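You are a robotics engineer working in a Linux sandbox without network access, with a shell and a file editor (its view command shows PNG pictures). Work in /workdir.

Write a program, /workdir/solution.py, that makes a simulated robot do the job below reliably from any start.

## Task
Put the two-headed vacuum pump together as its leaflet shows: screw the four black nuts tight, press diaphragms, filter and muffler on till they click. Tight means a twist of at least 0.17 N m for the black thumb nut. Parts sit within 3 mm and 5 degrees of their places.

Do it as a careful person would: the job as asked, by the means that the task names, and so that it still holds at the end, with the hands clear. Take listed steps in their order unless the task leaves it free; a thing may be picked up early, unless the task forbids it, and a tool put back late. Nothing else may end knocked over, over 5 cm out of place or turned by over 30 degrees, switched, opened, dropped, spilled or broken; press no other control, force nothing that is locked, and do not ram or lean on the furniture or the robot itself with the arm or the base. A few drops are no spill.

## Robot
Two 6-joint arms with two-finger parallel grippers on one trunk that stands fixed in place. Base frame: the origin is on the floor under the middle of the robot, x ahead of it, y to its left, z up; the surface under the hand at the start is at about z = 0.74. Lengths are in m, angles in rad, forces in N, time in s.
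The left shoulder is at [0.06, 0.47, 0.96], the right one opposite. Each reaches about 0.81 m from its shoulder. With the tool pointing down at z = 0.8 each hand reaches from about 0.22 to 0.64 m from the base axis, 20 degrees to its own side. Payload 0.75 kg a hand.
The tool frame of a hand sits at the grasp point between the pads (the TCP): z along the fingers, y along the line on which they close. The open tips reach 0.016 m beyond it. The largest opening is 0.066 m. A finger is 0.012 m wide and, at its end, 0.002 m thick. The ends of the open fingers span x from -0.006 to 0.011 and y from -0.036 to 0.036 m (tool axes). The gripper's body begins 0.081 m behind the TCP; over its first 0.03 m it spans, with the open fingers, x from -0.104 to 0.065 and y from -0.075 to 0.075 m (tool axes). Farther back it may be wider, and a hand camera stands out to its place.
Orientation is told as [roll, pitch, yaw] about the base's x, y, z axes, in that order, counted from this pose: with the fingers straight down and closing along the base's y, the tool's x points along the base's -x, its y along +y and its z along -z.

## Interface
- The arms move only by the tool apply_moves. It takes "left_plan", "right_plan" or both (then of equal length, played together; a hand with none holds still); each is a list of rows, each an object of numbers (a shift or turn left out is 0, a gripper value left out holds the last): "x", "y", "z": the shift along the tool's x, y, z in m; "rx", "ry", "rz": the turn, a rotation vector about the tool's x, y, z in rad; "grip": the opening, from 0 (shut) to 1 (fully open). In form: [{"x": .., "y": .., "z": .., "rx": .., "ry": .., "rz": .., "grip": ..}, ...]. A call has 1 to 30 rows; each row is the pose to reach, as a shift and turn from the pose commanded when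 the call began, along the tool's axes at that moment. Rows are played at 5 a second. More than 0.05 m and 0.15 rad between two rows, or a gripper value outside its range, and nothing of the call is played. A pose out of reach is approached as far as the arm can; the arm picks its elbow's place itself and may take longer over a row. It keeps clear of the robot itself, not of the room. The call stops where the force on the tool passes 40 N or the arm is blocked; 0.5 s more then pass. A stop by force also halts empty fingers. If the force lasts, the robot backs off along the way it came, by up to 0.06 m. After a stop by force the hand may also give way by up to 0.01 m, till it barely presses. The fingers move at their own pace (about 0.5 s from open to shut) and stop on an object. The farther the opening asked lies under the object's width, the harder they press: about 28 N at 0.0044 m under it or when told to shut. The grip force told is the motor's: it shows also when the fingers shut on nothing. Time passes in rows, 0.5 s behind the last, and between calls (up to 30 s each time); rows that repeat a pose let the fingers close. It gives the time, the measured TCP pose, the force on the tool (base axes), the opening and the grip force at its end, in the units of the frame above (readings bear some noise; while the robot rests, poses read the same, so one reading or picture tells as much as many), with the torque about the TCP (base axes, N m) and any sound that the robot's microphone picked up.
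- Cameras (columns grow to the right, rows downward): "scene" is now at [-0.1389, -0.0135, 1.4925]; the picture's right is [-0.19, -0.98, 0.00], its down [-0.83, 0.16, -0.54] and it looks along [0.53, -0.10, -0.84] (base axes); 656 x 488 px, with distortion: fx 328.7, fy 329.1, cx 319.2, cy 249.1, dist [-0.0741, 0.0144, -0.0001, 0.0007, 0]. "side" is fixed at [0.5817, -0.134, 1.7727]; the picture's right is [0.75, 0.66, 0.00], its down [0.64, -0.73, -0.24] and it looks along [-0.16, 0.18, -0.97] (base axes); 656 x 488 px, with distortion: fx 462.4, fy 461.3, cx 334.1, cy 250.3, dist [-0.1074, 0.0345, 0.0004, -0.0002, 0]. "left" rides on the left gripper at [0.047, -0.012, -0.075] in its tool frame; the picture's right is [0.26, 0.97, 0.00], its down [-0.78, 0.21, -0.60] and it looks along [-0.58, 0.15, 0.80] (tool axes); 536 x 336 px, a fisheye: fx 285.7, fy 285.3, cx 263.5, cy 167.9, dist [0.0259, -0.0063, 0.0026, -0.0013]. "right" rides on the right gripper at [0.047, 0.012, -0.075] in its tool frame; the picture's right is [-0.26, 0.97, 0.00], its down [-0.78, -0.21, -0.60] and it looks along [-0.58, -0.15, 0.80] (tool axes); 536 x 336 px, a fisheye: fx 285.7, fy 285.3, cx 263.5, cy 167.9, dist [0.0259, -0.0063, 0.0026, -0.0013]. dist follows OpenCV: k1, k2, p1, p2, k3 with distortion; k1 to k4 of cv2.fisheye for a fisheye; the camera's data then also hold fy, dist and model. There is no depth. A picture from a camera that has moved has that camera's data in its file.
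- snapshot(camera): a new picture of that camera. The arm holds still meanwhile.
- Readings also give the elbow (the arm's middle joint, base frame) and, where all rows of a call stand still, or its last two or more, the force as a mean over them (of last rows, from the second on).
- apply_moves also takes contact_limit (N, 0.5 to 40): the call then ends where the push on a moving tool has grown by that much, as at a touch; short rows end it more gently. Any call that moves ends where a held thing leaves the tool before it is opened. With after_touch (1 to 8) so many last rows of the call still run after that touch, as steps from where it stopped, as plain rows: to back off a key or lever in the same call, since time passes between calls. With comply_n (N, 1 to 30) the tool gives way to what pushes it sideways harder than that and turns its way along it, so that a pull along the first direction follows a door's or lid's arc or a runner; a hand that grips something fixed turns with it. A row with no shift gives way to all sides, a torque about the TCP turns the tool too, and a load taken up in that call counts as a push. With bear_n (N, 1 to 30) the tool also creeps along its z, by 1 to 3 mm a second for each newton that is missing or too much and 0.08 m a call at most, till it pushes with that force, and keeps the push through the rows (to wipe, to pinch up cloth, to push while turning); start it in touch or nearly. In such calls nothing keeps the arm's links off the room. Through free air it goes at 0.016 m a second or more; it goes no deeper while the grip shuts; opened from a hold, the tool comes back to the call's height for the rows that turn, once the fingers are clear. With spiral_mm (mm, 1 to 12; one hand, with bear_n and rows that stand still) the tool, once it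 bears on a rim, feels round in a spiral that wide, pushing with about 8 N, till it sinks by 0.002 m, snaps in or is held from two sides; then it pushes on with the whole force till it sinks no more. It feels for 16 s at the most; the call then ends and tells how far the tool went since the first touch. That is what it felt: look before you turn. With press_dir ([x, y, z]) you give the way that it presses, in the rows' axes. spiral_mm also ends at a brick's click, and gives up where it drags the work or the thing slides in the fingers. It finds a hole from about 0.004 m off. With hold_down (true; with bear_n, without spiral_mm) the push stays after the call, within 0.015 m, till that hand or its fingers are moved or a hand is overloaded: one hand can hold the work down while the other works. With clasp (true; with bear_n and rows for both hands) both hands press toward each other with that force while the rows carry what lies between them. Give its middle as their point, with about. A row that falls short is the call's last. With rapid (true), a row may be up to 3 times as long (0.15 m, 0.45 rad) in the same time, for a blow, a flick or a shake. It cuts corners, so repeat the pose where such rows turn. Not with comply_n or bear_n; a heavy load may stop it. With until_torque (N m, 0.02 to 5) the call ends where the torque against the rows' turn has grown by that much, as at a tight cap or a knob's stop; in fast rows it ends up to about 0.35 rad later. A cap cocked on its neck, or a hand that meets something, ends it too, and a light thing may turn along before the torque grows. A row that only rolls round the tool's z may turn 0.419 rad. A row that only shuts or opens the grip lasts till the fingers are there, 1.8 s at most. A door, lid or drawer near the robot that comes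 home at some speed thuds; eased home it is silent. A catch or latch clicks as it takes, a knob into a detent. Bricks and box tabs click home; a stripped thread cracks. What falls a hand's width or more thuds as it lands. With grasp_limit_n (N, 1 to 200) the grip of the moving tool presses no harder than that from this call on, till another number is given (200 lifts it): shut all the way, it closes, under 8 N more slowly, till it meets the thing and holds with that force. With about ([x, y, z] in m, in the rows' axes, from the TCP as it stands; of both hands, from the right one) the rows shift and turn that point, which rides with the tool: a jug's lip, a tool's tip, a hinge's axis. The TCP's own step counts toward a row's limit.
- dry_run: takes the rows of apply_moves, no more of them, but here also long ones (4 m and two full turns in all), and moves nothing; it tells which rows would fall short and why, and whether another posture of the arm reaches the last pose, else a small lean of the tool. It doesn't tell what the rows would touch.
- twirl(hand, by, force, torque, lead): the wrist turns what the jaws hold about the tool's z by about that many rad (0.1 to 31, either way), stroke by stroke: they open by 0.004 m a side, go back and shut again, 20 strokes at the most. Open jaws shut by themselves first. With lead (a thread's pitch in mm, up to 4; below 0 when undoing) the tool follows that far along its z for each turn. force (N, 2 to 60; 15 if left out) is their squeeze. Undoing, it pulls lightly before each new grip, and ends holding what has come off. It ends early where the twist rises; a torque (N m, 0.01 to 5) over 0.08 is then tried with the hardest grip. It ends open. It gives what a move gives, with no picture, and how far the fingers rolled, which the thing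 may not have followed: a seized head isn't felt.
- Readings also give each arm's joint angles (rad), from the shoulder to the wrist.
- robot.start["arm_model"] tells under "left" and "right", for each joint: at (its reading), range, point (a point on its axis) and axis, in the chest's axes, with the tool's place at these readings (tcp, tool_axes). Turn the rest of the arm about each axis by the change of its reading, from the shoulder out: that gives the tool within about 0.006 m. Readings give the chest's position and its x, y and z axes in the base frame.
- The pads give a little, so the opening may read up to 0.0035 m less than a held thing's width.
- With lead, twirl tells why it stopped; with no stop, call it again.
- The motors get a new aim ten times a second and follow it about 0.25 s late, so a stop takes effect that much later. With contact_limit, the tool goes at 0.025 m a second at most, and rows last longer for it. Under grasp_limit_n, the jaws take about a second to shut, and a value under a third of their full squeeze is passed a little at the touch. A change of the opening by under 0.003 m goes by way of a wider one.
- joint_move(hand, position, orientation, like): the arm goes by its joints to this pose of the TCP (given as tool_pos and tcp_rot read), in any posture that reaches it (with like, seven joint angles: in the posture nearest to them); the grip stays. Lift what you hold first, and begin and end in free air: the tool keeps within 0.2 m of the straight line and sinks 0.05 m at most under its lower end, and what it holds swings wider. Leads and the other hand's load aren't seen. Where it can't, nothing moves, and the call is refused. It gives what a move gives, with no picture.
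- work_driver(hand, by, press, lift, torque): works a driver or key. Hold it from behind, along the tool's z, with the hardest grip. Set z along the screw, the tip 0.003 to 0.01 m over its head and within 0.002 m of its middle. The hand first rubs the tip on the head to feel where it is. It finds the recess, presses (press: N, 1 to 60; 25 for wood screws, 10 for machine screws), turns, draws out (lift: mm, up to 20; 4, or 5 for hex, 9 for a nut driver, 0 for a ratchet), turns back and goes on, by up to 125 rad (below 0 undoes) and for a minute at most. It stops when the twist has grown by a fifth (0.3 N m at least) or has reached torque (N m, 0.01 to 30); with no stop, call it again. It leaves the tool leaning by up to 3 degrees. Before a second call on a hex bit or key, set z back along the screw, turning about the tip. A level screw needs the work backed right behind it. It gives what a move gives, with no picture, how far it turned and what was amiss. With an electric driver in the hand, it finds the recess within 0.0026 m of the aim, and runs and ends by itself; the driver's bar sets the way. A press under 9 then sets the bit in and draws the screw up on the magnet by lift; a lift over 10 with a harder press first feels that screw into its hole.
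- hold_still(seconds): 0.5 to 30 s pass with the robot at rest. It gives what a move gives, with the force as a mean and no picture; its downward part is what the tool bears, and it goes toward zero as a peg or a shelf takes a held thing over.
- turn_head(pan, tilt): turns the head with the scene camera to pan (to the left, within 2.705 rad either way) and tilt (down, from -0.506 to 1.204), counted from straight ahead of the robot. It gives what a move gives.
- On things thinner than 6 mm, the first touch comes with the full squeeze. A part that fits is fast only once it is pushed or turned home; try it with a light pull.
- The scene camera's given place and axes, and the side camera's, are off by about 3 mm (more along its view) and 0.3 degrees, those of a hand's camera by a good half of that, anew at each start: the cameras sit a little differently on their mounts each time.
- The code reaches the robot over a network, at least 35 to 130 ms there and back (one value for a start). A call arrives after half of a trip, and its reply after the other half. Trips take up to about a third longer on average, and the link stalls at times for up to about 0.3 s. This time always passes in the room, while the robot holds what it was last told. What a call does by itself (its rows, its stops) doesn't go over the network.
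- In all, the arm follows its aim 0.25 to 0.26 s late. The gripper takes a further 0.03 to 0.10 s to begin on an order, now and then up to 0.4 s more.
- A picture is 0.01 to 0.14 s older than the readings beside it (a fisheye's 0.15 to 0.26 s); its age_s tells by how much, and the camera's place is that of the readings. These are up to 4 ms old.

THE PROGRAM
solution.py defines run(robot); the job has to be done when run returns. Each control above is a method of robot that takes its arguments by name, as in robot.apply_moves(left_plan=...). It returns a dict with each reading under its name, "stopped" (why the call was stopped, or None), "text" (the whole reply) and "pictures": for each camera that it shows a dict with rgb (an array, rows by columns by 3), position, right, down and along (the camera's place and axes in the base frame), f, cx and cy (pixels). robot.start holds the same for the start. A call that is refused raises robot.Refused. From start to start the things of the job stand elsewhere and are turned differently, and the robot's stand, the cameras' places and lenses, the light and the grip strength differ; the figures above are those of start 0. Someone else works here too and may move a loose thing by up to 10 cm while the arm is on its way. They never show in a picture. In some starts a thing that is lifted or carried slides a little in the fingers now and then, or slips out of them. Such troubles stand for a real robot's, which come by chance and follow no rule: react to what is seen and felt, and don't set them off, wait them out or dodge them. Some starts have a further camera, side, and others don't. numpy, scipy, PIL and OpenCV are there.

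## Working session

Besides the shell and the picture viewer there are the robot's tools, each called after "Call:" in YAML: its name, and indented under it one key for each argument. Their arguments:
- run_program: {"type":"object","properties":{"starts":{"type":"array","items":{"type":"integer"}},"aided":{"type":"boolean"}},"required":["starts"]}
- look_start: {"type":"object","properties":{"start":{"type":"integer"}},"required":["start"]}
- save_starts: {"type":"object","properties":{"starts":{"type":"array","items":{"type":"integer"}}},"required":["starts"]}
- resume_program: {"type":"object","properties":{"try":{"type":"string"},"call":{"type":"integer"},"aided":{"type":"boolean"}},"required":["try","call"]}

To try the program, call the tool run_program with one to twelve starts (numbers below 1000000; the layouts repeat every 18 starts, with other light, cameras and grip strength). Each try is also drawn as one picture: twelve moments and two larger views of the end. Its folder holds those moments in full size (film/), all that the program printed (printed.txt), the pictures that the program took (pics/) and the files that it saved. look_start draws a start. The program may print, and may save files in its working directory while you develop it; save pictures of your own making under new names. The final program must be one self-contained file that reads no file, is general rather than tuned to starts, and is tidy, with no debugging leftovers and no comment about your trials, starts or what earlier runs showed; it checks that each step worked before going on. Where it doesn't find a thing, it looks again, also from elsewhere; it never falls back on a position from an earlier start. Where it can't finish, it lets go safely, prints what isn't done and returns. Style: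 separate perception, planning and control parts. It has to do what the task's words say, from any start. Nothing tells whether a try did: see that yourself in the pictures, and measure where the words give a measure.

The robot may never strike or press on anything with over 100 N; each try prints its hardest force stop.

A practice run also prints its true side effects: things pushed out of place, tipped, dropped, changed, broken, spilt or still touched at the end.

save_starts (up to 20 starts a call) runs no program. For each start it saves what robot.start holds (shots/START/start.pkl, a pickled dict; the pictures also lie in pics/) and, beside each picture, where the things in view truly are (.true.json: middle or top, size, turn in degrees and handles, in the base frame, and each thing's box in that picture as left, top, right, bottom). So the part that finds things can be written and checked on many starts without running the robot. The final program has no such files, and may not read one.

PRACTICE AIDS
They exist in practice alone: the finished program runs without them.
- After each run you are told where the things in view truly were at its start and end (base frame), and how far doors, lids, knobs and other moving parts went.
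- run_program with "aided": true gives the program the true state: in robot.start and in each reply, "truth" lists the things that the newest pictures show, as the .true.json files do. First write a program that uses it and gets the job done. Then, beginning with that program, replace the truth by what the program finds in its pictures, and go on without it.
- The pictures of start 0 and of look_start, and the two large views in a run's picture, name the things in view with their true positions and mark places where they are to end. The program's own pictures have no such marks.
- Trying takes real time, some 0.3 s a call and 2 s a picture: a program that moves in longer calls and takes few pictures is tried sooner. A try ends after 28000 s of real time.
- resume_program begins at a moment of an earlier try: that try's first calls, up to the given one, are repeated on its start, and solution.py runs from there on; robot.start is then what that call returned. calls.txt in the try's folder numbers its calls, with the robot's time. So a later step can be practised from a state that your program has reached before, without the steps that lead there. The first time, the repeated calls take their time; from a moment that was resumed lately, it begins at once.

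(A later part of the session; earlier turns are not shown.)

View /workdir/dev/out/a.png

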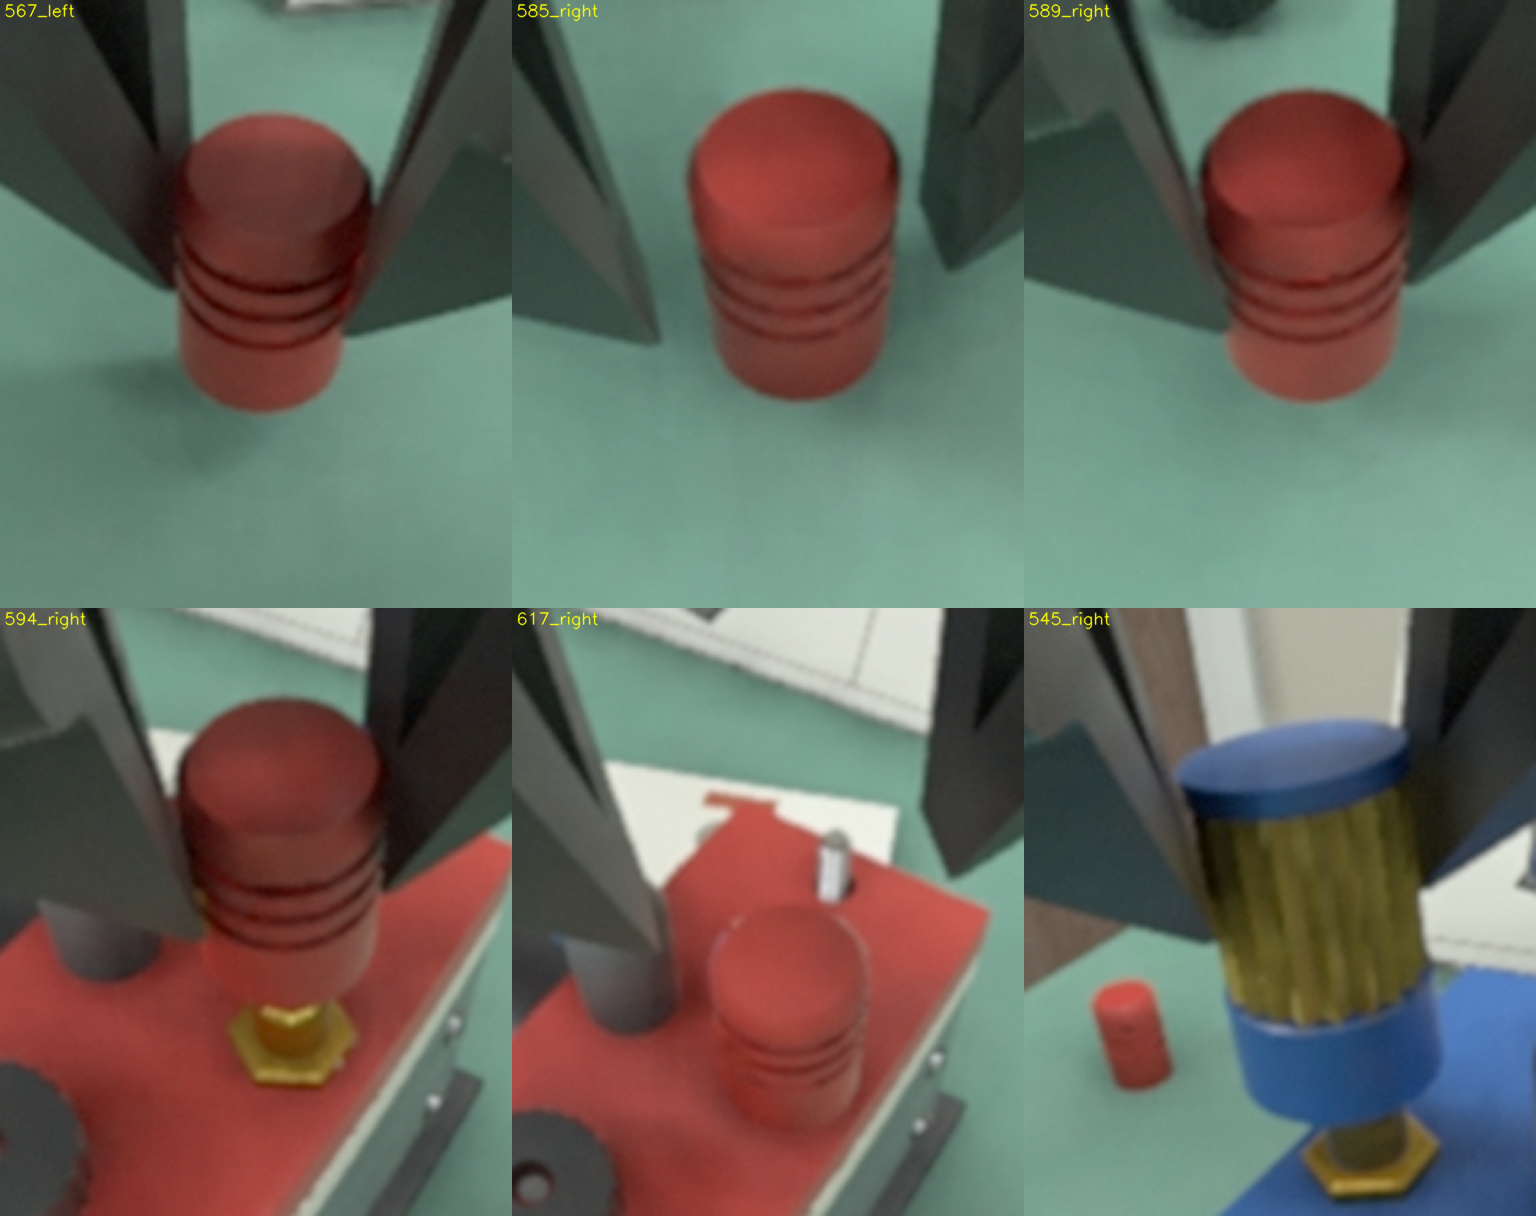

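```bash
cd /workdir; wc -l src/*.py dev/*.py
```

```text
   142 src/a_geometry.py
   135 src/b_shapes.py
   122 src/c_parts.py
   467 src/d_perception.py
   387 src/e_planning.py
   198 src/f_control.py
   288 src/g_job.py
    12 dev/an1.py
    15 dev/an2.py
     4 dev/an3.py
     4 dev/base.py
     6 dev/build.py
    25 dev/calib.py
    44 dev/calib2.py
    28 dev/col.py
     9 dev/crop.py
    14 dev/crops.py
    38 dev/det.py
    20 dev/det2.py
    16 dev/det3.py
    95 dev/devlog.py
    27 dev/errm.py
    45 dev/fing.py
    32 dev/hand0.py
     5 dev/lay.py
    10 dev/leaf.py
    71 dev/lib.py
    11 dev/m1.py
     8 dev/m2.py
    64 dev/m3.py
    72 dev/m4.py
    41 dev/m5.py
    26 dev/models.py
    14 dev/plan0.py
    29 dev/plan1.py
    27 dev/plan2.py
    21 dev/plan3.py
    10 dev/plan4.py
    12 dev/pnp0.py
    14 dev/sheet.py
    21 dev/tools.py
    27 dev/x1.py
    16 dev/x2.py
    38 dev/x3.py
    29 dev/x4.py
    15 dev/x5.py
     1 dev/x6.py
    29 dev/x7.py
    37 dev/x8.py
    50 dev/x9.py
    13 dev/x_hand.py
    15 dev/zoom.py
  2899 total
```

```bash
cd /workdir; cat src/a_geometry.py src/b_shapes.py src/c_parts.py
```

```text
"""Assembles the two-headed vacuum pump in the order of its leaflet.

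The parts are found by fitting their shapes to the pictures. Every fine move is
measured in the hand's own camera, since the arm's readings are too coarse for it.
"""
import cv2
import numpy as np
from scipy.spatial.transform import Rotation


class Trouble(Exception):
    """A step did not work."""


# ======================================================================
# Geometry
# ======================================================================

MM = 0.001
UP = np.array([0.0, 0.0, 1.0])
TOOL_DOWN = np.diag([-1.0, 1.0, -1.0])


def turn(vector):
    """The rotation matrix of a rotation vector."""
    return cv2.Rodrigues(np.array(vector, float))[0]


def turn_vector(matrix):
    return Rotation.from_matrix(matrix).as_rotvec()


def about_z(angle):
    return turn([0.0, 0.0, angle])


def unit(v):
    v = np.asarray(v, float)
    return v / np.maximum(np.linalg.norm(v, axis=-1, keepdims=True), 1e-12)


def wrap(angle, period=2 * np.pi):
    return (angle + period / 2) % period - period / 2


def shortest_turn(a, b):
    """The least rotation that takes direction a to direction b."""
    axis = np.cross(a, b)
    return turn(unit(axis) * np.arctan2(np.linalg.norm(axis), a @ b))


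class Pose:
    """A rigid frame: rotation R and position p."""

    def __init__(self, p=(0, 0, 0), R=None):
        self.p = np.array(p, float)
        self.R = np.eye(3) if R is None else np.array(R, float)

    def __matmul__(self, other):
        return Pose(self.p + self.R @ other.p, self.R @ other.R)

    def __call__(self, points):
        return np.asarray(points, float) @ self.R.T + self.p

    @property
    def inv(self):
        return Pose(-self.R.T @ self.p, self.R.T)

    @property
    def yaw(self):
        return np.arctan2(self.R[1, 0] - self.R[0, 1], self.R[0, 0] + self.R[1, 1])

    @property
    def lean(self):
        return np.arccos(np.clip(self.R[2, 2], -1, 1))

    def shifted(self, shift):
        return Pose(self.p + shift, self.R)

    def moved(self, step):
        """Shifted by step[:3] and turned about its origin by step[3:], in the parent's axes."""
        return Pose(self.p + step[:3], turn(step[3:]) @ self.R)

    def step_to(self, other):
        return np.r_[other.p - self.p, turn_vector(other.R @ self.R.T)]

    def swung(self, centre, vector):
        R = turn(vector)
        return Pose(centre + R @ (self.p - centre), R @ self.R)


def level(p, yaw=0.0):
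    return Pose(p, about_z(yaw))


def span(a, b):
    """How far two poses are apart, with the turn counted as a length."""
    step = a.step_to(b)
    return np.linalg.norm(step[:3]) + 0.15 * np.linalg.norm(step[3:])


def orthonormal(matrix):
    u, _, v = np.linalg.svd(matrix)
    return u @ v


class Lens:
    """Maps points in a camera's axes to pixels and back."""

    def __init__(self, picture):
        self.focal = np.array([picture["f"], picture.get("fy", picture["f"])])
        self.centre = np.array([picture["cx"], picture["cy"]])
        self.dist = np.array(picture.get("dist", np.zeros(5)), float)
        self.fisheye = picture.get("model") == "fisheye"
        self.matrix = np.array([[self.focal[0], 0, self.centre[0]], [0, self.focal[1], self.centre[1]], [0, 0, 1]])

    def project(self, points):
        xy, z, k = points[..., :2], points[..., 2:], self.dist
        if self.fisheye:
            r = np.maximum(np.linalg.norm(xy, axis=-1, keepdims=True), 1e-9)
            a = np.minimum(np.arctan2(r, z), 1.5)
            s = a * a
            flat = xy / r * a * (1 + s * (k[0] + s * (k[1] + s * (k[2] + s * k[3]))))
        else:
            flat = np.clip(xy / np.maximum(z, 1e-6), -2, 2)
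            x, y = flat[..., :1], flat[..., 1:]
            s = x * x + y * y
            skew = np.concatenate([2 * k[2] * x * y + k[3] * (s + 2 * x * x),
                                   2 * k[3] * x * y + k[2] * (s + 2 * y * y)], -1)
            flat = flat * (1 + s * (k[0] + s * (k[1] + s * k[4]))) + skew
        return flat * self.focal + self.centre

    def rays(self, pixels):
        pixels = np.asarray(pixels, float)
        undo = cv2.fisheye.undistortPoints if self.fisheye else cv2.undistortPoints
        flat = undo(np.ascontiguousarray(pixels).reshape(-1, 1, 2), self.matrix, self.dist).reshape(pixels.shape)
        return unit(np.concatenate([flat, np.ones_like(flat[..., :1])], -1))


def camera_pose(picture):
    return Pose(picture["position"], orthonormal(np.column_stack([picture[k] for k in ("right", "down", "along")])))


# ======================================================================
# Shapes: the parts as boxes and cylinders
# ======================================================================

PAINT = {name: np.array(rgb, float) for name, rgb in dict(
    mat=(112, 162, 134), white=(240, 235, 225), red=(195, 55, 50), blue=(62, 98, 195), black=(58, 56, 56),
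    metal=(175, 172, 170), brass=(165, 130, 50), sky=(70, 165, 235), orange=(220, 90, 60), hole=(28, 28, 28),
    grey=(100, 100, 102), steel=(150, 148, 146)).items()}
METAL_SIDE = np.array([80.0, 108.0, 98.0])
SIDE_SHADE = 0.6
THIN = 0.2


class Solid:
    """A box, or a cylinder along one axis. Sizes are given in mm. Marks are very thin solids."""

    def __init__(self, low, high, paint, axis=None, edges=True):
        low, high = np.array(low, float) * MM, np.array(high, float) * MM
        self.centre, self.half = (low + high) / 2, (high - low) / 2
        self.paint, self.axis, self.edges = paint, axis, edges
        self.order = [0, 1, 2] if axis is None else [(axis + 1) % 3, (axis + 2) % 3, axis]

    def outline(self, eye, spacing):
        """Points on the edges that may show from eye, and their tangents."""
        h = self.half[self.order]
        flat = h < THIN * MM

        def along(length):
            n = int(np.clip(length / spacing, 3, 60))
            return (np.arange(n) + 0.5) / n

        points, tangents = [], []
        if self.axis is None:
            for a in np.flatnonzero(~flat):
                b, c = (a + 1) % 3, (a + 2) % 3
                for sb in ((0,) if flat[b] else (-1, 1)):
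                    for sc in ((0,) if flat[c] else (-1, 1)):
                        s = along(2 * h[a])
                        line = np.zeros((len(s), 3))
                        line[:, a], line[:, b], line[:, c] = (2 * s - 1) * h[a], sb * h[b], sc * h[c]
                        points.append(line)
                        tangents.append(np.tile(np.eye(3)[a], (len(s), 1)))
        else:
            a = 2 * np.pi * along(max(2 * np.pi * h[0], 10 * spacing))
            for end in ((0,) if flat[2] else (-1, 1)):
                points.append(np.column_stack([h[0] * np.cos(a), h[0] * np.sin(a), 0 * a + end * h[2]]))
                tangents.append(np.column_stack([-np.sin(a), np.cos(a), 0 * a]))
            e = (eye - self.centre)[self.order]
            if not flat[2] and np.hypot(e[0], e[1]) > h[0] * 1.01:
                s = along(2 * h[2])
                for side in (-1, 1):
                    a = np.arctan2(e[1], e[0]) + side * np.arccos(h[0] / np.hypot(e[0], e[1]))
                    points.append(np.column_stack([0 * s + h[0] * np.cos(a), 0 * s + h[0] * np.sin(a),
                                                   (2 * s - 1) * h[2]]))
                    tangents.append(np.tile(UP, (len(s), 1)))
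        back = np.argsort(self.order)
        return np.vstack(points)[:, back] + self.centre, np.vstack(tangents)[:, back]

    def pierce(self, eye, rays):
        """Where the rays enter and leave, and the axis of the face they enter (3 for a curved one)."""
        o, h = (eye - self.centre)[self.order], self.half[self.order]
        d = rays[:, self.order]
        d = np.where(np.abs(d) < 1e-9, 1e-9, d)
        mid, span = -o / d, h / np.abs(d)
        enter, leave = mid - span, mid + span
        if self.axis is None:
            return enter.max(1), leave.min(1), enter.argmax(1)
        a = d[:, 0] ** 2 + d[:, 1] ** 2
        b = (d[:, 0] * o[0] + d[:, 1] * o[1]) / a
        square = b * b - (o[0] ** 2 + o[1] ** 2 - h[0] ** 2) / a
        root = np.sqrt(np.maximum(square, 0))
        out = np.where(square > 0, np.minimum(root - b, leave[:, 2]), -np.inf)
        return np.maximum(-b - root, enter[:, 2]), out, np.where(enter[:, 2] > -b - root, self.axis, 3)

    def distance(self, points):
        """The signed distance of points from the surface."""
        h = self.half[self.order]
        d = (points - self.centre)[..., self.order]
        if self.axis is None:
            d = np.abs(d) - h
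        else:
            d = np.stack([np.hypot(d[..., 0], d[..., 1]) - h[0], np.abs(d[..., 2]) - h[2]], -1)
        return np.linalg.norm(np.maximum(d, 0), axis=-1) + np.minimum(d.max(-1), 0)

    def colours(self):
        """The colour expected on the faces across x, y and z, and on a curved one."""
        top = PAINT[self.paint]
        side = METAL_SIDE if self.paint == "metal" else top * SIDE_SHADE
        return np.array([side, side, top, top * 0.85 if self.axis != 2 or self.paint == "steel" else side])


def box(x, y, z, paint, edges=True):
    return Solid((x[0], y[0], z[0]), (x[1], y[1], z[1]), paint, None, edges)


def post(x, y, radius, z, paint, edges=True):
    return Solid((x - radius, y - radius, z[0]), (x + radius, y + radius, z[1]), paint, 2, edges)


def disc(x, y, radius, z, paint):
    return post(x, y, radius, (z, z + THIN / 2), paint)


def roller(y, z, radius, paint):
    return Solid((-radius, y[0], z - radius), (radius, y[1], z + radius), paint, 1)


class Shape:
    """A rigid set of solids. Its origin is the middle of its underside."""

    def __init__(self, solids):
        self.solids = list(solids)
        self.low = np.min([s.centre - s.half for s in self.solids], 0)
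        self.high = np.max([s.centre + s.half for s in self.solids], 0)
        self.middle = (self.low + self.high) / 2
        self.radius = np.linalg.norm(self.high - self.low) / 2
        self.colours = np.array([s.colours() for s in self.solids])

    def outline(self, eye, spacing):
        pieces = [s.outline(eye, spacing) for s in self.solids if s.edges]
        return np.vstack([p for p, _ in pieces]), np.vstack([t for _, t in pieces])

    def cast(self, eye, rays, chord=0.0):
        """For each unit ray: the distance to the first hit (inf for none), the solid and the face."""
        depth, which, face = np.full(len(rays), np.inf), np.full(len(rays), -1), np.zeros(len(rays), int)
        for i, solid in enumerate(self.solids):
            enter, leave, side = solid.pierce(eye, rays)
            hit = (leave - enter > chord) & (enter > 0) & (enter < depth)
            depth[hit], which[hit], face[hit] = enter[hit], i, side[hit]
        return depth, which, face

    def distance(self, points):
        return np.min([s.distance(points) for s in self.solids if s.half.min() > THIN * MM], 0)


# ======================================================================
# The parts of the pump and where they belong (mm; x ahead, y to the left)
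# ======================================================================

TABLE = 0.74
BLOCK_Y, STUD_X, NIPPLE_Y = 70.2, 40.0, 16.1
PIPE_ENDS = (NIPPLE_Y - BLOCK_Y, BLOCK_Y - NIPPLE_Y)
BLOCK_TOP, PLATE_TOP, HEAD_TOP, STUD_TOP = 66.0, 76.0, 88.0, 100.0


def drive_shape():
    solids = [box((-53.9, 53.9), (-105.2, 105.2), (0, 5.9), "black"), roller((-42.2, 42.2), 36.3, 27.8, "black")]
    for y, label in ((BLOCK_Y, "blue"), (-BLOCK_Y, "red")):
        solids += [box((-49.9, 49.9), (y - 28, y + 28), (5.9, 64.9), "metal"), disc(0, y, 22.9, 64.9, "steel"),
                   box((-50.0, -49.9), (y - 23.2, y + 23.2), (14.4, 50.9), label), disc(0, y, 3.9, 67.7, "steel")]
        solids += [post(x, y, 2.9, (64.9, 98.4), "steel") for x in (-STUD_X, STUD_X)]
    return Shape(solids)


def plate_shape():
    return Shape([box((-50.1, 50.1), (-28.1, 28.1), (0, 9.6), "white"), disc(0, 0, 9.5, 9.6, "hole")]
                 + [disc(x, 0, 3.45, 9.6, "hole") for x in (-STUD_X, STUD_X)]
                 + [box((-11.8, 11.8), y, (9.6, 9.7), "orange") for y in ((14.2, 21.8), (-21.8, -14.2))])


def head_shape(paint, y):
    """y is the place of the brass nipple; the steel one stands opposite."""
    return Shape([box((-50, 50), (-28, 28), (0, 11.4), paint), post(0, y, 7.7, (11.4, 14.2), "brass"),
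                  post(0, y, 4.8, (14.2, 23.4), "brass"), disc(0, y, 2.8, 25.0, "hole"),
                  post(0, -y, 3.0, (11.4, 19.0), "steel", False), disc(0, -y, 1.75, 19.9, "hole")]
                 + [disc(x, 0, 3.7, 11.4, "hole") for x in (-STUD_X, STUD_X)])


def pipe_shape():
    return Shape([roller(PIPE_ENDS, 17.1, 5.7, "sky")] + [post(0, y, 8.45, (0, 22.4), "grey") for y in PIPE_ENDS]
                 + [disc(0, y, 6.0, 25.6, "grey") for y in PIPE_ENDS])


def diaphragm_shape():
    return Shape([post(0, 0, 21.9, (0, 3.5), "black"), post(0, 0, 7.85, (3.5, 13.2), "black"),
                  disc(0, 0, 7.85, 13.2, "grey")])


def nut_shape():
    return Shape([post(0, 0, 8.0, (0, 5.3), "black", False), post(0, 0, 11.9, (5.3, 14.4), "black"),
                  disc(0, 0, 3.15, 14.4, "hole")])


def filter_shape():
    return Shape([post(0, 0, 11.8, (0, 11.4), "blue"), post(0, 0, 11.4, (11.4, 35.8), "brass"),
                  post(0, 0, 11.9, (35.8, 38.5), "blue")])


class Hold:
    """A way to grip a part. Lengths are given in mm.

    width: between the pads. play: how much wider the fingers open. tips: how high over the part's underside their
    ends stay. at: the grip's middle, in the part's x and y. along: the hand's heading to the part; None for any,
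    in steps of so many degrees.
    """

    def __init__(self, width, tips, along=None, at=(0, 0), play=12.0, step=12):
        self.width, self.tips, self.at, self.opening = width * MM, tips * MM, np.r_[at, 0] * MM, (width + play) * MM
        self.headings = np.radians(np.arange(0, 360, step)) if along is None else np.array([along, along + np.pi])


class Kind:
    """A sort of part.

    tone, mark: the colour by which it is picked out, and the height of that colour's middle in mm.
    period: the turn after which it looks the same (0 for a round one).
    holds: the first is the one to fit it with; the others serve to fetch it from a tight place.
    """

    def __init__(self, name, shape, count, tone, mark, period, holds=()):
        self.name, self.shape, self.count, self.tone, self.mark = name, shape, count, tone, mark * MM
        self.period, self.holds = period, holds


ACROSS = Hold(56, 2.0, 0.0, play=10)
BY_RIM = [Hold(21, 3.0, 0.0, (0, y), 10) for y in (17.5, -17.5)]
BY_BLOCK = [Hold(56, 53.0, 0.0, (-36, y), 10) for y in (BLOCK_Y, -BLOCK_Y)]
DRIVE = Kind("pump drive", drive_shape(), 1, "red", 32.6, 2 * np.pi, BY_BLOCK)
DIAPHRAGM = Kind("pump diaphragm", diaphragm_shape(), 2, "dark", 2, 0, [Hold(15.7, 5.0, play=8, step=5)])
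PLATE = Kind("valve plate", plate_shape(), 2, "light", 9, np.pi, [ACROSS] + BY_RIM)
BLUE_HEAD = Kind("blue pump head", head_shape("blue", NIPPLE_Y), 1, "blue", 7, 2 * np.pi,
                 [ACROSS, Hold(9.6, 15.5, at=(0, NIPPLE_Y))])
RED_HEAD = Kind("red pump head", head_shape("red", -NIPPLE_Y), 1, "red", 7, 2 * np.pi,
                [ACROSS, Hold(9.6, 15.5, at=(0, -NIPPLE_Y))])
NUT = Kind("black thumb nut", nut_shape(), 4, "dark", 9, 0, [Hold(23.5, 3.5, play=10)])
PIPE = Kind("link pipe", pipe_shape(), 1, "sky", 17, np.pi,
            [Hold(11.4, 10.0, np.pi / 2)] + [Hold(16.9, 10.0, at=(0, y)) for y in PIPE_ENDS])
FILTER = Kind("inlet filter", filter_shape(), 1, "blue", 38, 0, [Hold(23.0, 20.0)])
MUFFLER = Kind("exhaust muffler", Shape([post(0, 0, 10.1, (0, 29.7), "red")]), 1, "red", 15, 0, [Hold(20.3, 13.0)])
PARTS = (PLATE, BLUE_HEAD, RED_HEAD, PIPE, DIAPHRAGM, FILTER, MUFFLER, NUT)


class Seat:
    """A part's place on the drive. Lengths are given in mm.

    mouth: the height at which it first meets what guides it. way: whether it is laid, clicked or screwed on.
    """

    def __init__(self, name, kind, at, mouth, way="laid"):
        self.name, self.kind, self.way = name, kind, way
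        self.pose, self.mouth = Pose(np.array(at) * MM), (mouth - at[2]) * MM


SEATS = (Seat("left diaphragm", DIAPHRAGM, (0, BLOCK_Y, 61.5), 68, "clicked"),
         Seat("right diaphragm", DIAPHRAGM, (0, -BLOCK_Y, 61.5), 68, "clicked"),
         Seat("right valve plate", PLATE, (0, -BLOCK_Y, BLOCK_TOP), STUD_TOP),
         Seat("left valve plate", PLATE, (0, BLOCK_Y, BLOCK_TOP), STUD_TOP),
         Seat("red head", RED_HEAD, (0, -BLOCK_Y, PLATE_TOP), STUD_TOP),
         Seat("blue head", BLUE_HEAD, (0, BLOCK_Y, PLATE_TOP), STUD_TOP),
         Seat("far left nut", NUT, (STUD_X, BLOCK_Y, HEAD_TOP), STUD_TOP, "screwed"),
         Seat("near left nut", NUT, (-STUD_X, BLOCK_Y, HEAD_TOP), STUD_TOP, "screwed"),
         Seat("far right nut", NUT, (STUD_X, -BLOCK_Y, HEAD_TOP), STUD_TOP, "screwed"),
         Seat("near right nut", NUT, (-STUD_X, -BLOCK_Y, HEAD_TOP), STUD_TOP, "screwed"),
         Seat("link pipe", PIPE, (0, 0, HEAD_TOP), 96),
         Seat("inlet filter", FILTER, (0, BLOCK_Y + NIPPLE_Y, 90.2), 101, "clicked"),
         Seat("exhaust muffler", MUFFLER, (0, -BLOCK_Y - NIPPLE_Y, 90.2), 101, "clicked"))
```

```bash
cd /workdir; cat src/g_job.py
```

```text
# ======================================================================
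# The job
# ======================================================================

ROUGH = np.array([1.5 * MM, 1.5 * MM, 1.5 * MM, 0.03, 0.03, 0.03])
FINE = np.array([0.6 * MM, 0.6 * MM, 2.0 * MM, 0.025, 0.025, 0.01])
HEAD_PLAY = np.array([10 * MM] * 3 + [0.015] * 3)
WIDE, NARROW = (10, 6, 3, 2), (5, 3, 2)
FULL_SQUEEZE = 200
SLIDES = np.outer([0, -3, -6, -9, -12, -16, 3], UP) * MM
LIFTS = np.outer([0, 3, 6, 10, 15, 20], UP) * MM
NUDGES = np.array([[0, 0, 0], [4, 0, 0], [-4, 0, 0], [0, 4, 0], [0, -4, 0]]) * MM


class Job:
    def __init__(self, robot):
        self.robot, self.bench = robot, Bench()
        self.arms = [Arm(robot, side) for side in ("left", "right")]
        self.busy, self.scene = None, None
        self.filled, self.done = {}, []

    # ---- looking

    def look(self, arm, searches=NARROW, sweep=0.0, at=None):
        """Takes a picture from the hand and updates all that it shows; the part at is sought more widely."""
        view = arm.view()
        if sweep:
            sweep_aim(view, self.bench.items, arm.tool, sweep)
        self.bench.track(view, arm.tool, arm.slack(), searches)
        arm.learn()
        if at and at.support < 0.7:
            refit(view, self.bench.items, at, SLIDES if at.parent is arm.tool else LIFTS if at.parent else NUDGES)
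        self.bench.review(view)
        return view

    def overlook(self):
        """Looks over the whole bench from the head, with both arms out of the way."""
        self.use(None)
        picture = self.robot.snapshot(camera="scene")["pictures"]["scene"]
        self.scene = self.scene or Camera(picture, camera_pose(picture))
        view = View(picture, self.scene)
        if self.bench.drive:
            self.bench.track(view, self.scene, np.diag(HEAD_PLAY), NARROW)
        self.bench.review(view)
        self.bench.map_ground(view)

    def get_ready(self):
        for arm in self.arms:
            self.park(arm)
        for pan, tilt in ((0.0, 0.85), (0.2, 0.95), (-0.2, 0.75)):
            self.robot.turn_head(pan=pan, tilt=tilt)
            self.robot.hold_still(seconds=0.5)
            self.scene = None
            self.overlook()
            if self.bench.drive:
                return
        raise Trouble("the pump drive is not to be seen")

    def calibrate(self, arm):
        """Looks at the drive from three sides, which tells how far the hand lies from where it is read."""
        centre = self.bench.drive.pose.p
        for back, height, swing, tilt, sweep in ((0.17, 0.2, 0.0, 0.1, 0.12), (0.11, 0.16, -0.5, 0.4, 0.04),
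                                                 (0.11, 0.16, 0.5, 0.4, 0.04)):
            R = about_z(arm.model.heading(centre) + swing)
            self.travel(arm, Pose(centre + R @ [-back, 0, height], R @ turn([0, -tilt, 0]) @ TOOL_DOWN))
            self.look(arm, WIDE, sweep)

    def find(self, kind):
        """The loose parts of this kind; where none is known, looks again from the head and from both hands."""
        if not self.bench.loose([kind]):
            self.overlook()
        for arm in self.arms:
            side = np.sign(arm.model.shoulder[1])
            for x, y, heading, tilt in ((0.45, 0.2, -0.3, 0.1), (0.3, 0.12, -0.5, -0.1), (0.5, 0.18, -1.0, 0.5)):
                if not self.bench.loose([kind]):
                    self.use(arm)
                    self.travel(arm, Pose([x, side * y, TABLE + 0.2], about_z(side * heading) @ turn([0, -tilt, 0]) @ TOOL_DOWN))
                    self.look(arm, WIDE)
        return self.bench.loose([kind])

    # ---- getting about

    def load(self, arm):
        return next((item for item in self.bench.items if item.parent is arm.tool), None)

    def travel(self, arm, target, opening=None):
        """Up, across and down to a pose."""
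        load = self.load(arm)
        first, second = plan_route(arm.tool.pose, target, max(arm.opening, opening or 0), load, self.bench.others(load))
        if span(arm.tool.pose, first) > 3 * MM:
            arm.glide(first, 0.12, free=False)
        arm.glide(second, 0.14, free=False, opening=opening, rest=int(span(second, target) <= 3 * MM))
        if arm.adrift:
            arm.anchor(arm.joints_for(second))
        if span(second, target) > 3 * MM:
            arm.glide(target, 0.1, rest=1)

    def park(self, arm):
        rest = Pose([0.3, np.sign(arm.model.shoulder[1]) * 0.34, TABLE + 0.26], TOOL_DOWN)
        if arm.tool.pose.p[2] < TABLE + 0.16:
            arm.glide(backed_off(arm.tool.pose, TABLE + 0.17 - arm.tool.pose.p[2]), 0.12, free=False)
        arm.swing(rest, opening=FULL_OPENING)

    def use(self, arm):
        """Makes way for this arm, or for none."""
        if self.busy not in (arm, None):
            self.park(self.busy)
        self.busy = arm
        if arm and arm.camera is None:
            self.calibrate(arm)

    # ---- handling

    def close_in(self, arm, item, grip, opening):
        """Brings the open fingers round a part."""
        expected = item.place
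        self.travel(arm, backed_off(expected @ grip, 0.04), opening)
        self.check_place(arm, item, expected, WIDE)
        arm.glide(backed_off(item.place @ grip, 0.014), 0.05, rest=1)
        self.check_place(arm, item, expected)
        arm.glide((item.place @ grip).shifted(2 * MM * UP), 0.04, lead_in=1)
        arm.settle(item.place @ grip, ROUGH)
        self.check_place(arm, item, expected)

    def check_place(self, arm, item, expected, searches=NARROW):
        self.look(arm, searches, at=item)
        if item not in self.bench.items or span(expected, item.place) > 0.02:
            raise Trouble(f"the {item.kind.name} is no longer where it was")

    def take(self, arm, plan):
        item = plan.item
        self.close_in(arm, item, plan.grip, plan.hold.opening)
        arm.grip(0.0, grasp_limit_n=FULL_SQUEEZE)
        if abs(arm.opening + MM - plan.hold.width) > 3.5 * MM:
            raise Trouble(f"the fingers did not close on the {item.kind.name}")
        item.attach(arm.tool, HELD)
        item.pose = item.pose.shifted([0, -item.pose(plan.hold.at)[1], 0])

    def check_load(self, arm, plan, searches=NARROW):
        if arm.opening < plan.hold.width - 5 * MM:
            self.bench.items.remove(plan.item)
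            raise Trouble(f"the {plan.item.kind.name} slipped out of the fingers")
        self.look(arm, searches, at=plan.item)

    def let_go(self, arm, plan, parent, play):
        arm.follow([arm.q] * 2, free=False)
        arm.grip(plan.hold.opening)
        plan.item.attach(parent, play)

    def back_off(self, arm):
        arm.glide(backed_off(arm.tool.pose, 0.04), 0.07, free=False, lead_in=1, rest=1)
        self.look(arm)

    def lay_down(self, arm, plan):
        item = plan.item
        self.travel(arm, plan.goal.shifted(0.015 * UP) @ item.pose.inv)
        self.check_load(arm, plan, WIDE)
        arm.glide(plan.goal.shifted(-2 * MM * UP) @ item.pose.inv, 0.04, free=False, lead_in=1, rest=1)
        self.let_go(arm, plan, None, LYING)
        item.pose = level([*item.pose.p[:2], TABLE], item.pose.yaw)
        self.back_off(arm)

    def shift_drive(self, arm, plan):
        """Slides the drive over the mat."""
        drive = plan.item
        self.take(arm, plan)
        for _ in range(3):
            left = plan.goal.p - drive.place.p
            if np.linalg.norm(left[:2]) > 4 * MM:
                arm.glide(arm.tool.pose.shifted(left * [1, 1, 0]), 0.03, free=False, lead_in=1, rest=1,
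                          push=arm.yielding(8 * unit(left * [1, 1, 0])))
        self.let_go(arm, plan, None, GUESSED)
        drive.pose = level([*drive.pose.p[:2], TABLE], drive.pose.yaw)
        self.back_off(arm)
        drive.play = STANDING

    def enter(self, arm, plan, seat):
        """Brings the held part over what guides it, and lowers it till it is caught there."""
        item, yaw = plan.item, plan.goal.yaw - self.bench.drive.pose.yaw

        def goal():
            return self.bench.drive.pose @ seat.pose @ level((0, 0, 0), yaw)

        def tool_at(height):
            return goal().shifted(height * UP) @ item.pose.inv

        def caught():
            return "snap" in arm.sounds or item.place.p[2] - goal().p[2] < seat.mouth - 2.5 * MM

        self.travel(arm, tool_at(seat.mouth + 0.016))
        for _ in range(4):
            self.check_load(arm, plan)
            arm.glide(tool_at(seat.mouth + 4 * MM), 0.03, lead_in=1, rest=1)
            self.check_load(arm, plan, (4, 2))
            arm.settle(tool_at(seat.mouth + 3 * MM), FINE, item.pose.p)
            arm.glide(tool_at(seat.mouth - 2.5 * MM), 0.015, free=False, lead_in=1)
            arm.press(3)
            for reach in (1.5 * MM, 3 * MM):
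                if not caught():
                    arm.feel_round(item.pose.p, reach)
            if caught():
                return goal()
            arm.follow([arm.q] * 2, free=False)
            arm.glide(tool_at(seat.mouth + 9 * MM), 0.04, free=False, lead_in=1, rest=1)
        raise Trouble(f"the {seat.name} does not go on")

    def press_home(self, arm, plan, seat, goal):
        """Pushes the held part down its guide: till it rests, or ever harder till it clicks."""
        for force in ((4, 8, 13, 18) if seat.way == "clicked" else (4,)):
            if seat.way != "clicked" or "snap" not in arm.sounds:
                arm.glide(goal @ plan.item.pose.inv, 0.03, free=False, rest=1, push=arm.yielding(-force * UP))
        if seat.way == "clicked" and "snap" not in arm.sounds:
            raise Trouble(f"the {seat.name} does not click")

    def mount(self, arm, plan, seat):
        item = plan.item
        arm.sounds = ""
        goal = self.enter(arm, plan, seat)
        if seat.way != "screwed":
            self.press_home(arm, plan, seat, goal)
        self.let_go(arm, plan, self.bench.drive, PLACED)
        item.pose = self.bench.drive.pose.inv @ goal.shifted(5.5 * MM * UP * (seat.way == "screwed"))
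        self.filled[seat] = item
        self.back_off(arm)

    def carry_out(self, plan, seat):
        arm = next(arm for arm in self.arms if arm.model is plan.model)
        self.use(arm)
        if plan.item is self.bench.drive:
            return self.shift_drive(arm, plan)
        self.take(arm, plan)
        arm.glide(arm.tool.pose.shifted(0.015 * UP), 0.06, lead_in=1, rest=1)
        self.check_load(arm, plan)
        if plan.is_relay:
            self.lay_down(arm, plan)
        else:
            self.mount(arm, plan, seat)

    def recover(self):
        arm = self.busy
        if arm and self.load(arm):
            raise Trouble("stuck")
        if arm and arm.opening < 0.05:
            arm.grip(arm.opening + 0.012)

    def fill(self, seat):
        """Gets a part to this seat, in as many carries as it takes."""
        place = self.bench.drive.pose(seat.pose.p * [1, 3, 1])
        for _ in range(8):
            parts = sorted(self.find(seat.kind), key=lambda item: np.linalg.norm(item.place.p - place))
            plans = (plan_fetch(self.bench, item, seat, [arm.model for arm in self.arms]) for item in parts)
            plan = next(filter(None, plans), None)
            if plan is None:
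                raise Trouble(f"no {seat.kind.name} is to be had for the {seat.name}")
            try:
                self.carry_out(plan, seat)
            except Trouble as trouble:
                print(f"{seat.name}: {trouble}")
                self.recover()
            if seat in self.filled:
                return
        raise Trouble(f"the {seat.name} could not be fitted")

    def assemble(self):
        if self.scene is None:
            self.get_ready()
        for seat in SEATS:
            if seat not in self.filled:
                self.fill(seat)
            if seat not in self.done:
                if seat.way == "screwed":
                    self.screw_down(seat)
                self.filled[seat].play = FITTED
                self.done.append(seat)
        self.use(None)

    def screw_down(self, seat):
        pass


def run(robot):
    job = Job(robot)
    try:
        job.assemble()
    except Trouble as trouble:
        print(f"Stopped: {trouble}.")
```

```bash
cd /workdir; cat src/f_control.py
```

```text
# ======================================================================
# Control
# ======================================================================

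FULL_OPENING = 0.066
ROW_TIME = 0.2
STIFFNESS = np.array([90.0, 170.0, 350.0, 20.0, 50.0, 15.0])


def eased(rows):
    """Shares of a move, row by row, with a soft start and end."""
    s = np.arange(1, rows + 1) / rows
    return s * s * (3 - 2 * s)


class Arm:
    """Moves one arm. Its joints stick and sag, so each is told to go farther by the lag that it shows."""

    def __init__(self, robot, side):
        self.robot, self.side = robot, side
        self.model = ArmModel(robot.start, side)
        self.tool, self.reading = Body(Pose()), None
        self.trim, self.push, self.sounds = np.zeros((2, 6)), np.zeros(6), ""
        self.take_in(robot.start)
        self.first_picture, self.camera = robot.start["pictures"][side], None
        self.mount = self.reading.inv @ camera_pose(self.first_picture)
        self.order, self.adrift = self.q + self.lag(self.q).mean(0), True

    def take_in(self, reply):
        """Updates what is known of the arm from a reply."""
        value = {name: reply[f"{self.side}_{name}"] for name in
                 ("tool_pos", "tcp_rot", "joint angles", "grip_width", "grip_force", "force", "wrist_torque")}
        reading = Pose(value["tool_pos"], Rotation.from_euler("xyz", value["tcp_rot"]).as_matrix() @ TOOL_DOWN)
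        q = np.array(value["joint angles"])[JOINTS]
        pose, jacobian = self.model.forward(q)
        weight = np.array([3.0] * 3 + [1e-3] * 3) / np.array([1e-3] * 3 + [1e-3] * 3)
        slope = jacobian * weight[:, None]
        self.q = q + np.linalg.solve(slope.T @ slope + np.eye(6), slope.T @ (pose.step_to(reading) * weight))
        if self.reading is not None:
            self.model.fade(span(self.reading, reading))
        self.reading, self.opening, self.stopped = reading, value["grip_width"], reply.get("stopped")
        self.sounds += "".join(line for line in reply.get("text", "").splitlines() if line.startswith("heard"))
        self.wrench, self.squeeze = np.r_[value["force"], value["wrist_torque"]], value["grip_force"]
        self.tool.pose = reading.moved(self.model.offset(self.q)[0])

    def lag(self, q):
        """By how much the order leads each joint as it turns down (first row) and up (second row)."""
        lever = abs(self.model.forward(q)[1][2, 1])
        return self.trim + 1e-3 * np.array([[-2.0, -17 - 54 * lever, -14.0, -2.0, -3.0, -2.0],
                                            [2.3, 5 - 17 * lever, -1.0, 2.5, 2.0, 2.0]])

    def play(self, orders, opening=None, **options):
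        """Sends joint orders as tool moves, with one opening for all or one for each. Returns whether all were played."""
        rows, grips = [self.order], [None]
        longest = 3.0 if options.get("rapid") else 1.0
        for order, grip in zip(orders, np.broadcast_to(opening, len(orders))):
            step = self.model.forward(rows[-1])[0].step_to(self.model.forward(order)[0])
            count = int(max(np.linalg.norm(step[:3]) / 0.045, np.linalg.norm(step[3:]) / 0.13) / longest) + 1
            rows += list(np.linspace(rows[-1], order, count + 1)[1:])
            grips += [grip] * count
        poses = [self.model.forward(q)[0] for q in rows]
        for first in range(0, len(rows) - 1, 30):
            plan = []
            for pose, grip in zip(poses[first + 1:first + 31], grips[first + 1:]):
                local = poses[first].inv @ pose
                plan.append(dict(zip(("x", "y", "z", "rx", "ry", "rz"), np.r_[local.p, turn_vector(local.R)].tolist())))
                if grip is not None:
                    plan[-1]["grip"] = float(np.clip(grip / FULL_OPENING, 0, 1))
            self.take_in(self.robot.apply_moves(**{self.side + "_plan": plan}, **options))
            self.order = rows[first + len(plan)]
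            if self.stopped:
                self.order, self.push, self.adrift = self.q + np.clip(0, *self.lag(self.q)), np.zeros(6), True
                return False
        return True

    def follow(self, path, free=True, lead_in=0, rest=0, push=None, **options):
        """Takes the joints along a path of readings; with push, they are told to go farther by so much."""
        low, high = self.lag(self.q)
        share = np.clip((self.order - self.push - self.q - low) / (high - low), 0, 1)
        orders, before = [], self.q
        if lead_in:
            share = np.clip(share + (path[len(path) // 3] - before) / 0.7e-3, 0, 1)
            orders = [before + low + share * (high - low) + self.push] * lead_in
        if np.ndim(push) < 2:
            push = np.linspace(self.push, np.zeros(6) if push is None else push, len(path) + 1)[1:]
        for q, self.push in zip(path, push):
            share = np.clip(share + (q - before) / 0.7e-3, 0, 1)
            low, high = self.lag(q)
            orders.append(q + low + share * (high - low) + self.push)
            before = q
        done = self.play(orders + orders[-1:] * rest, **options)
        if done and free and not self.adrift:
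            self.trim += 0.15 * np.clip(path[-1] - self.q, -0.005, 0.005) * np.array([share == 0, share == 1])
        return done

    def joints_for(self, pose, near=None):
        q = self.model.solve(pose, self.q if near is None else near)
        if q is None:
            raise Trouble("a pose is out of reach")
        return q

    def glide(self, target, speed=0.08, **options):
        """Moves the tool along a straight line to a true pose."""
        start, goal = self.model.forward(self.q)[0], self.joints_for(target)
        step = start.step_to(self.model.forward(goal)[0])
        path = [self.q]
        for s in eased(int(span(self.tool.pose, target) / (speed * ROW_TIME)) + 1):
            q = self.model.solve(start.moved(s * step), path[-1], true=False)
            path.append(self.q + s * (goal - self.q) if q is None else q)
        return self.follow(path[1:], **options)

    def trace(self, poses, **options):
        """Moves the tool through these true poses, one a row."""
        path = [self.q]
        for pose in poses:
            path.append(self.joints_for(pose, path[-1]))
        return self.follow(path[1:], **options)

    def swing(self, target, **options):
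        """Moves by the joints, through free air."""
        goal = self.joints_for(target)
        rows = max(np.linalg.norm(target.p - self.tool.pose.p) / 0.028, np.abs(goal - self.q).max() / 0.1)
        done = self.follow([self.q + s * (goal - self.q) for s in eased(int(rows) + 2)], free=False, **options)
        if self.adrift:
            self.anchor(goal)
        return done

    def anchor(self, q):
        """Gives the arm an absolute order, so that it is known again what the next rows start from."""
        pose = self.model.forward(q)[0]
        angles = Rotation.from_matrix(pose.R @ TOOL_DOWN).as_euler("xyz")
        self.take_in(self.robot.joint_move(hand=self.side, position=pose.p.tolist(), orientation=angles.tolist(),
                                           like=np.insert(q, 2, 0.0).tolist()))
        self.order, self.push, self.adrift = q, np.zeros(6), False

    def jacobian(self, focus):
        """How the tool shifts at the point focus (in its own frame), and how it turns, with each joint."""
        jacobian = self.model.forward(self.q)[1]
        jacobian[:3] += np.cross(jacobian[3:].T, self.tool.pose.R @ focus).T
        return jacobian

    def miss(self, target, focus):
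        """The step that would bring the tool to the target, taken at the point focus (in the tool's frame)."""
        return np.r_[target(focus) - self.tool.pose(focus), self.tool.pose.step_to(target)[3:]]

    def settle(self, target, tolerance, focus=PAD, tries=3):
        """Corrects the pose in small steps, by the light joints where they can do it."""
        for _ in range(tries):
            miss = self.miss(target, focus)
            if np.all(np.abs(miss) < tolerance):
                return True
            slope = self.jacobian(focus) / tolerance[:, None]
            for free in ([0, 3, 4, 5], [0, 1, 3, 4, 5], range(6)):
                step = np.zeros(6)
                step[free] = np.linalg.solve(slope[:, free].T @ slope[:, free] + np.eye(len(free)) / 0.03 ** 2,
                                             slope[:, free].T @ (miss / tolerance))
                if np.abs(miss / tolerance - slope @ step).max() < 0.6:
                    break
            if not self.follow([self.q + step], rest=1):
                break
        return bool(np.all(np.abs(self.miss(target, focus)) < tolerance))

    def yielding(self, force):
        """How much farther the joints must be told to go for the fingertips to press with this force."""
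        return self.jacobian(PAD)[:3].T @ force / STIFFNESS

    def press(self, force, rows=3):
        """Bears down with this force where the tool stands."""
        self.follow([self.q] * rows, free=False, rest=1, push=self.yielding(-force * UP))

    def feel_round(self, focus, reach):
        """Keeps the push and rubs the point focus to and fro over a level patch, by the lighter joints."""
        outward = level((0, 0, 0), self.model.heading(self.tool.pose.p))
        rows = np.arange(1, 29)
        along = np.sin(rows * np.pi / 2) * np.minimum(1, np.minimum(rows, 29 - rows) / 3)
        across = 1.5 * np.sin(rows * np.pi / 14)
        light = np.linalg.pinv(self.jacobian(focus)[:3] * [1, 0, 1, 0.5, 1, 0]) * np.array([[1, 0, 1, 0.5, 1, 0]]).T
        self.follow(self.q + outward(reach * np.column_stack([along, across, 0 * rows])) @ light.T,
                    free=False, rest=1, push=self.push)

    def grip(self, opening, **options):
        self.play([self.order], opening, **options)

    def view(self):
        """A new picture from the hand. The first one, taken with open fingers, also tells how the camera sits."""
        picture = self.robot.snapshot(camera=self.side)["pictures"][self.side]
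        if self.camera is None:
            self.mount = find_mount([self.first_picture, picture], self.mount, self.opening)
            self.camera = Camera(picture, self.mount, self.tool)
        return View(picture, self.camera, finger_mask(Lens(picture), self.mount, self.opening, picture["rgb"].shape[:2], 4))

    def slack(self):
        return np.linalg.cholesky(self.model.offset(self.q)[1])

    def learn(self):
        """Keeps what the last fit has told of the tool's true pose."""
        self.model.learn(self.q, self.reading.step_to(self.tool.pose), self.tool.spread)
```

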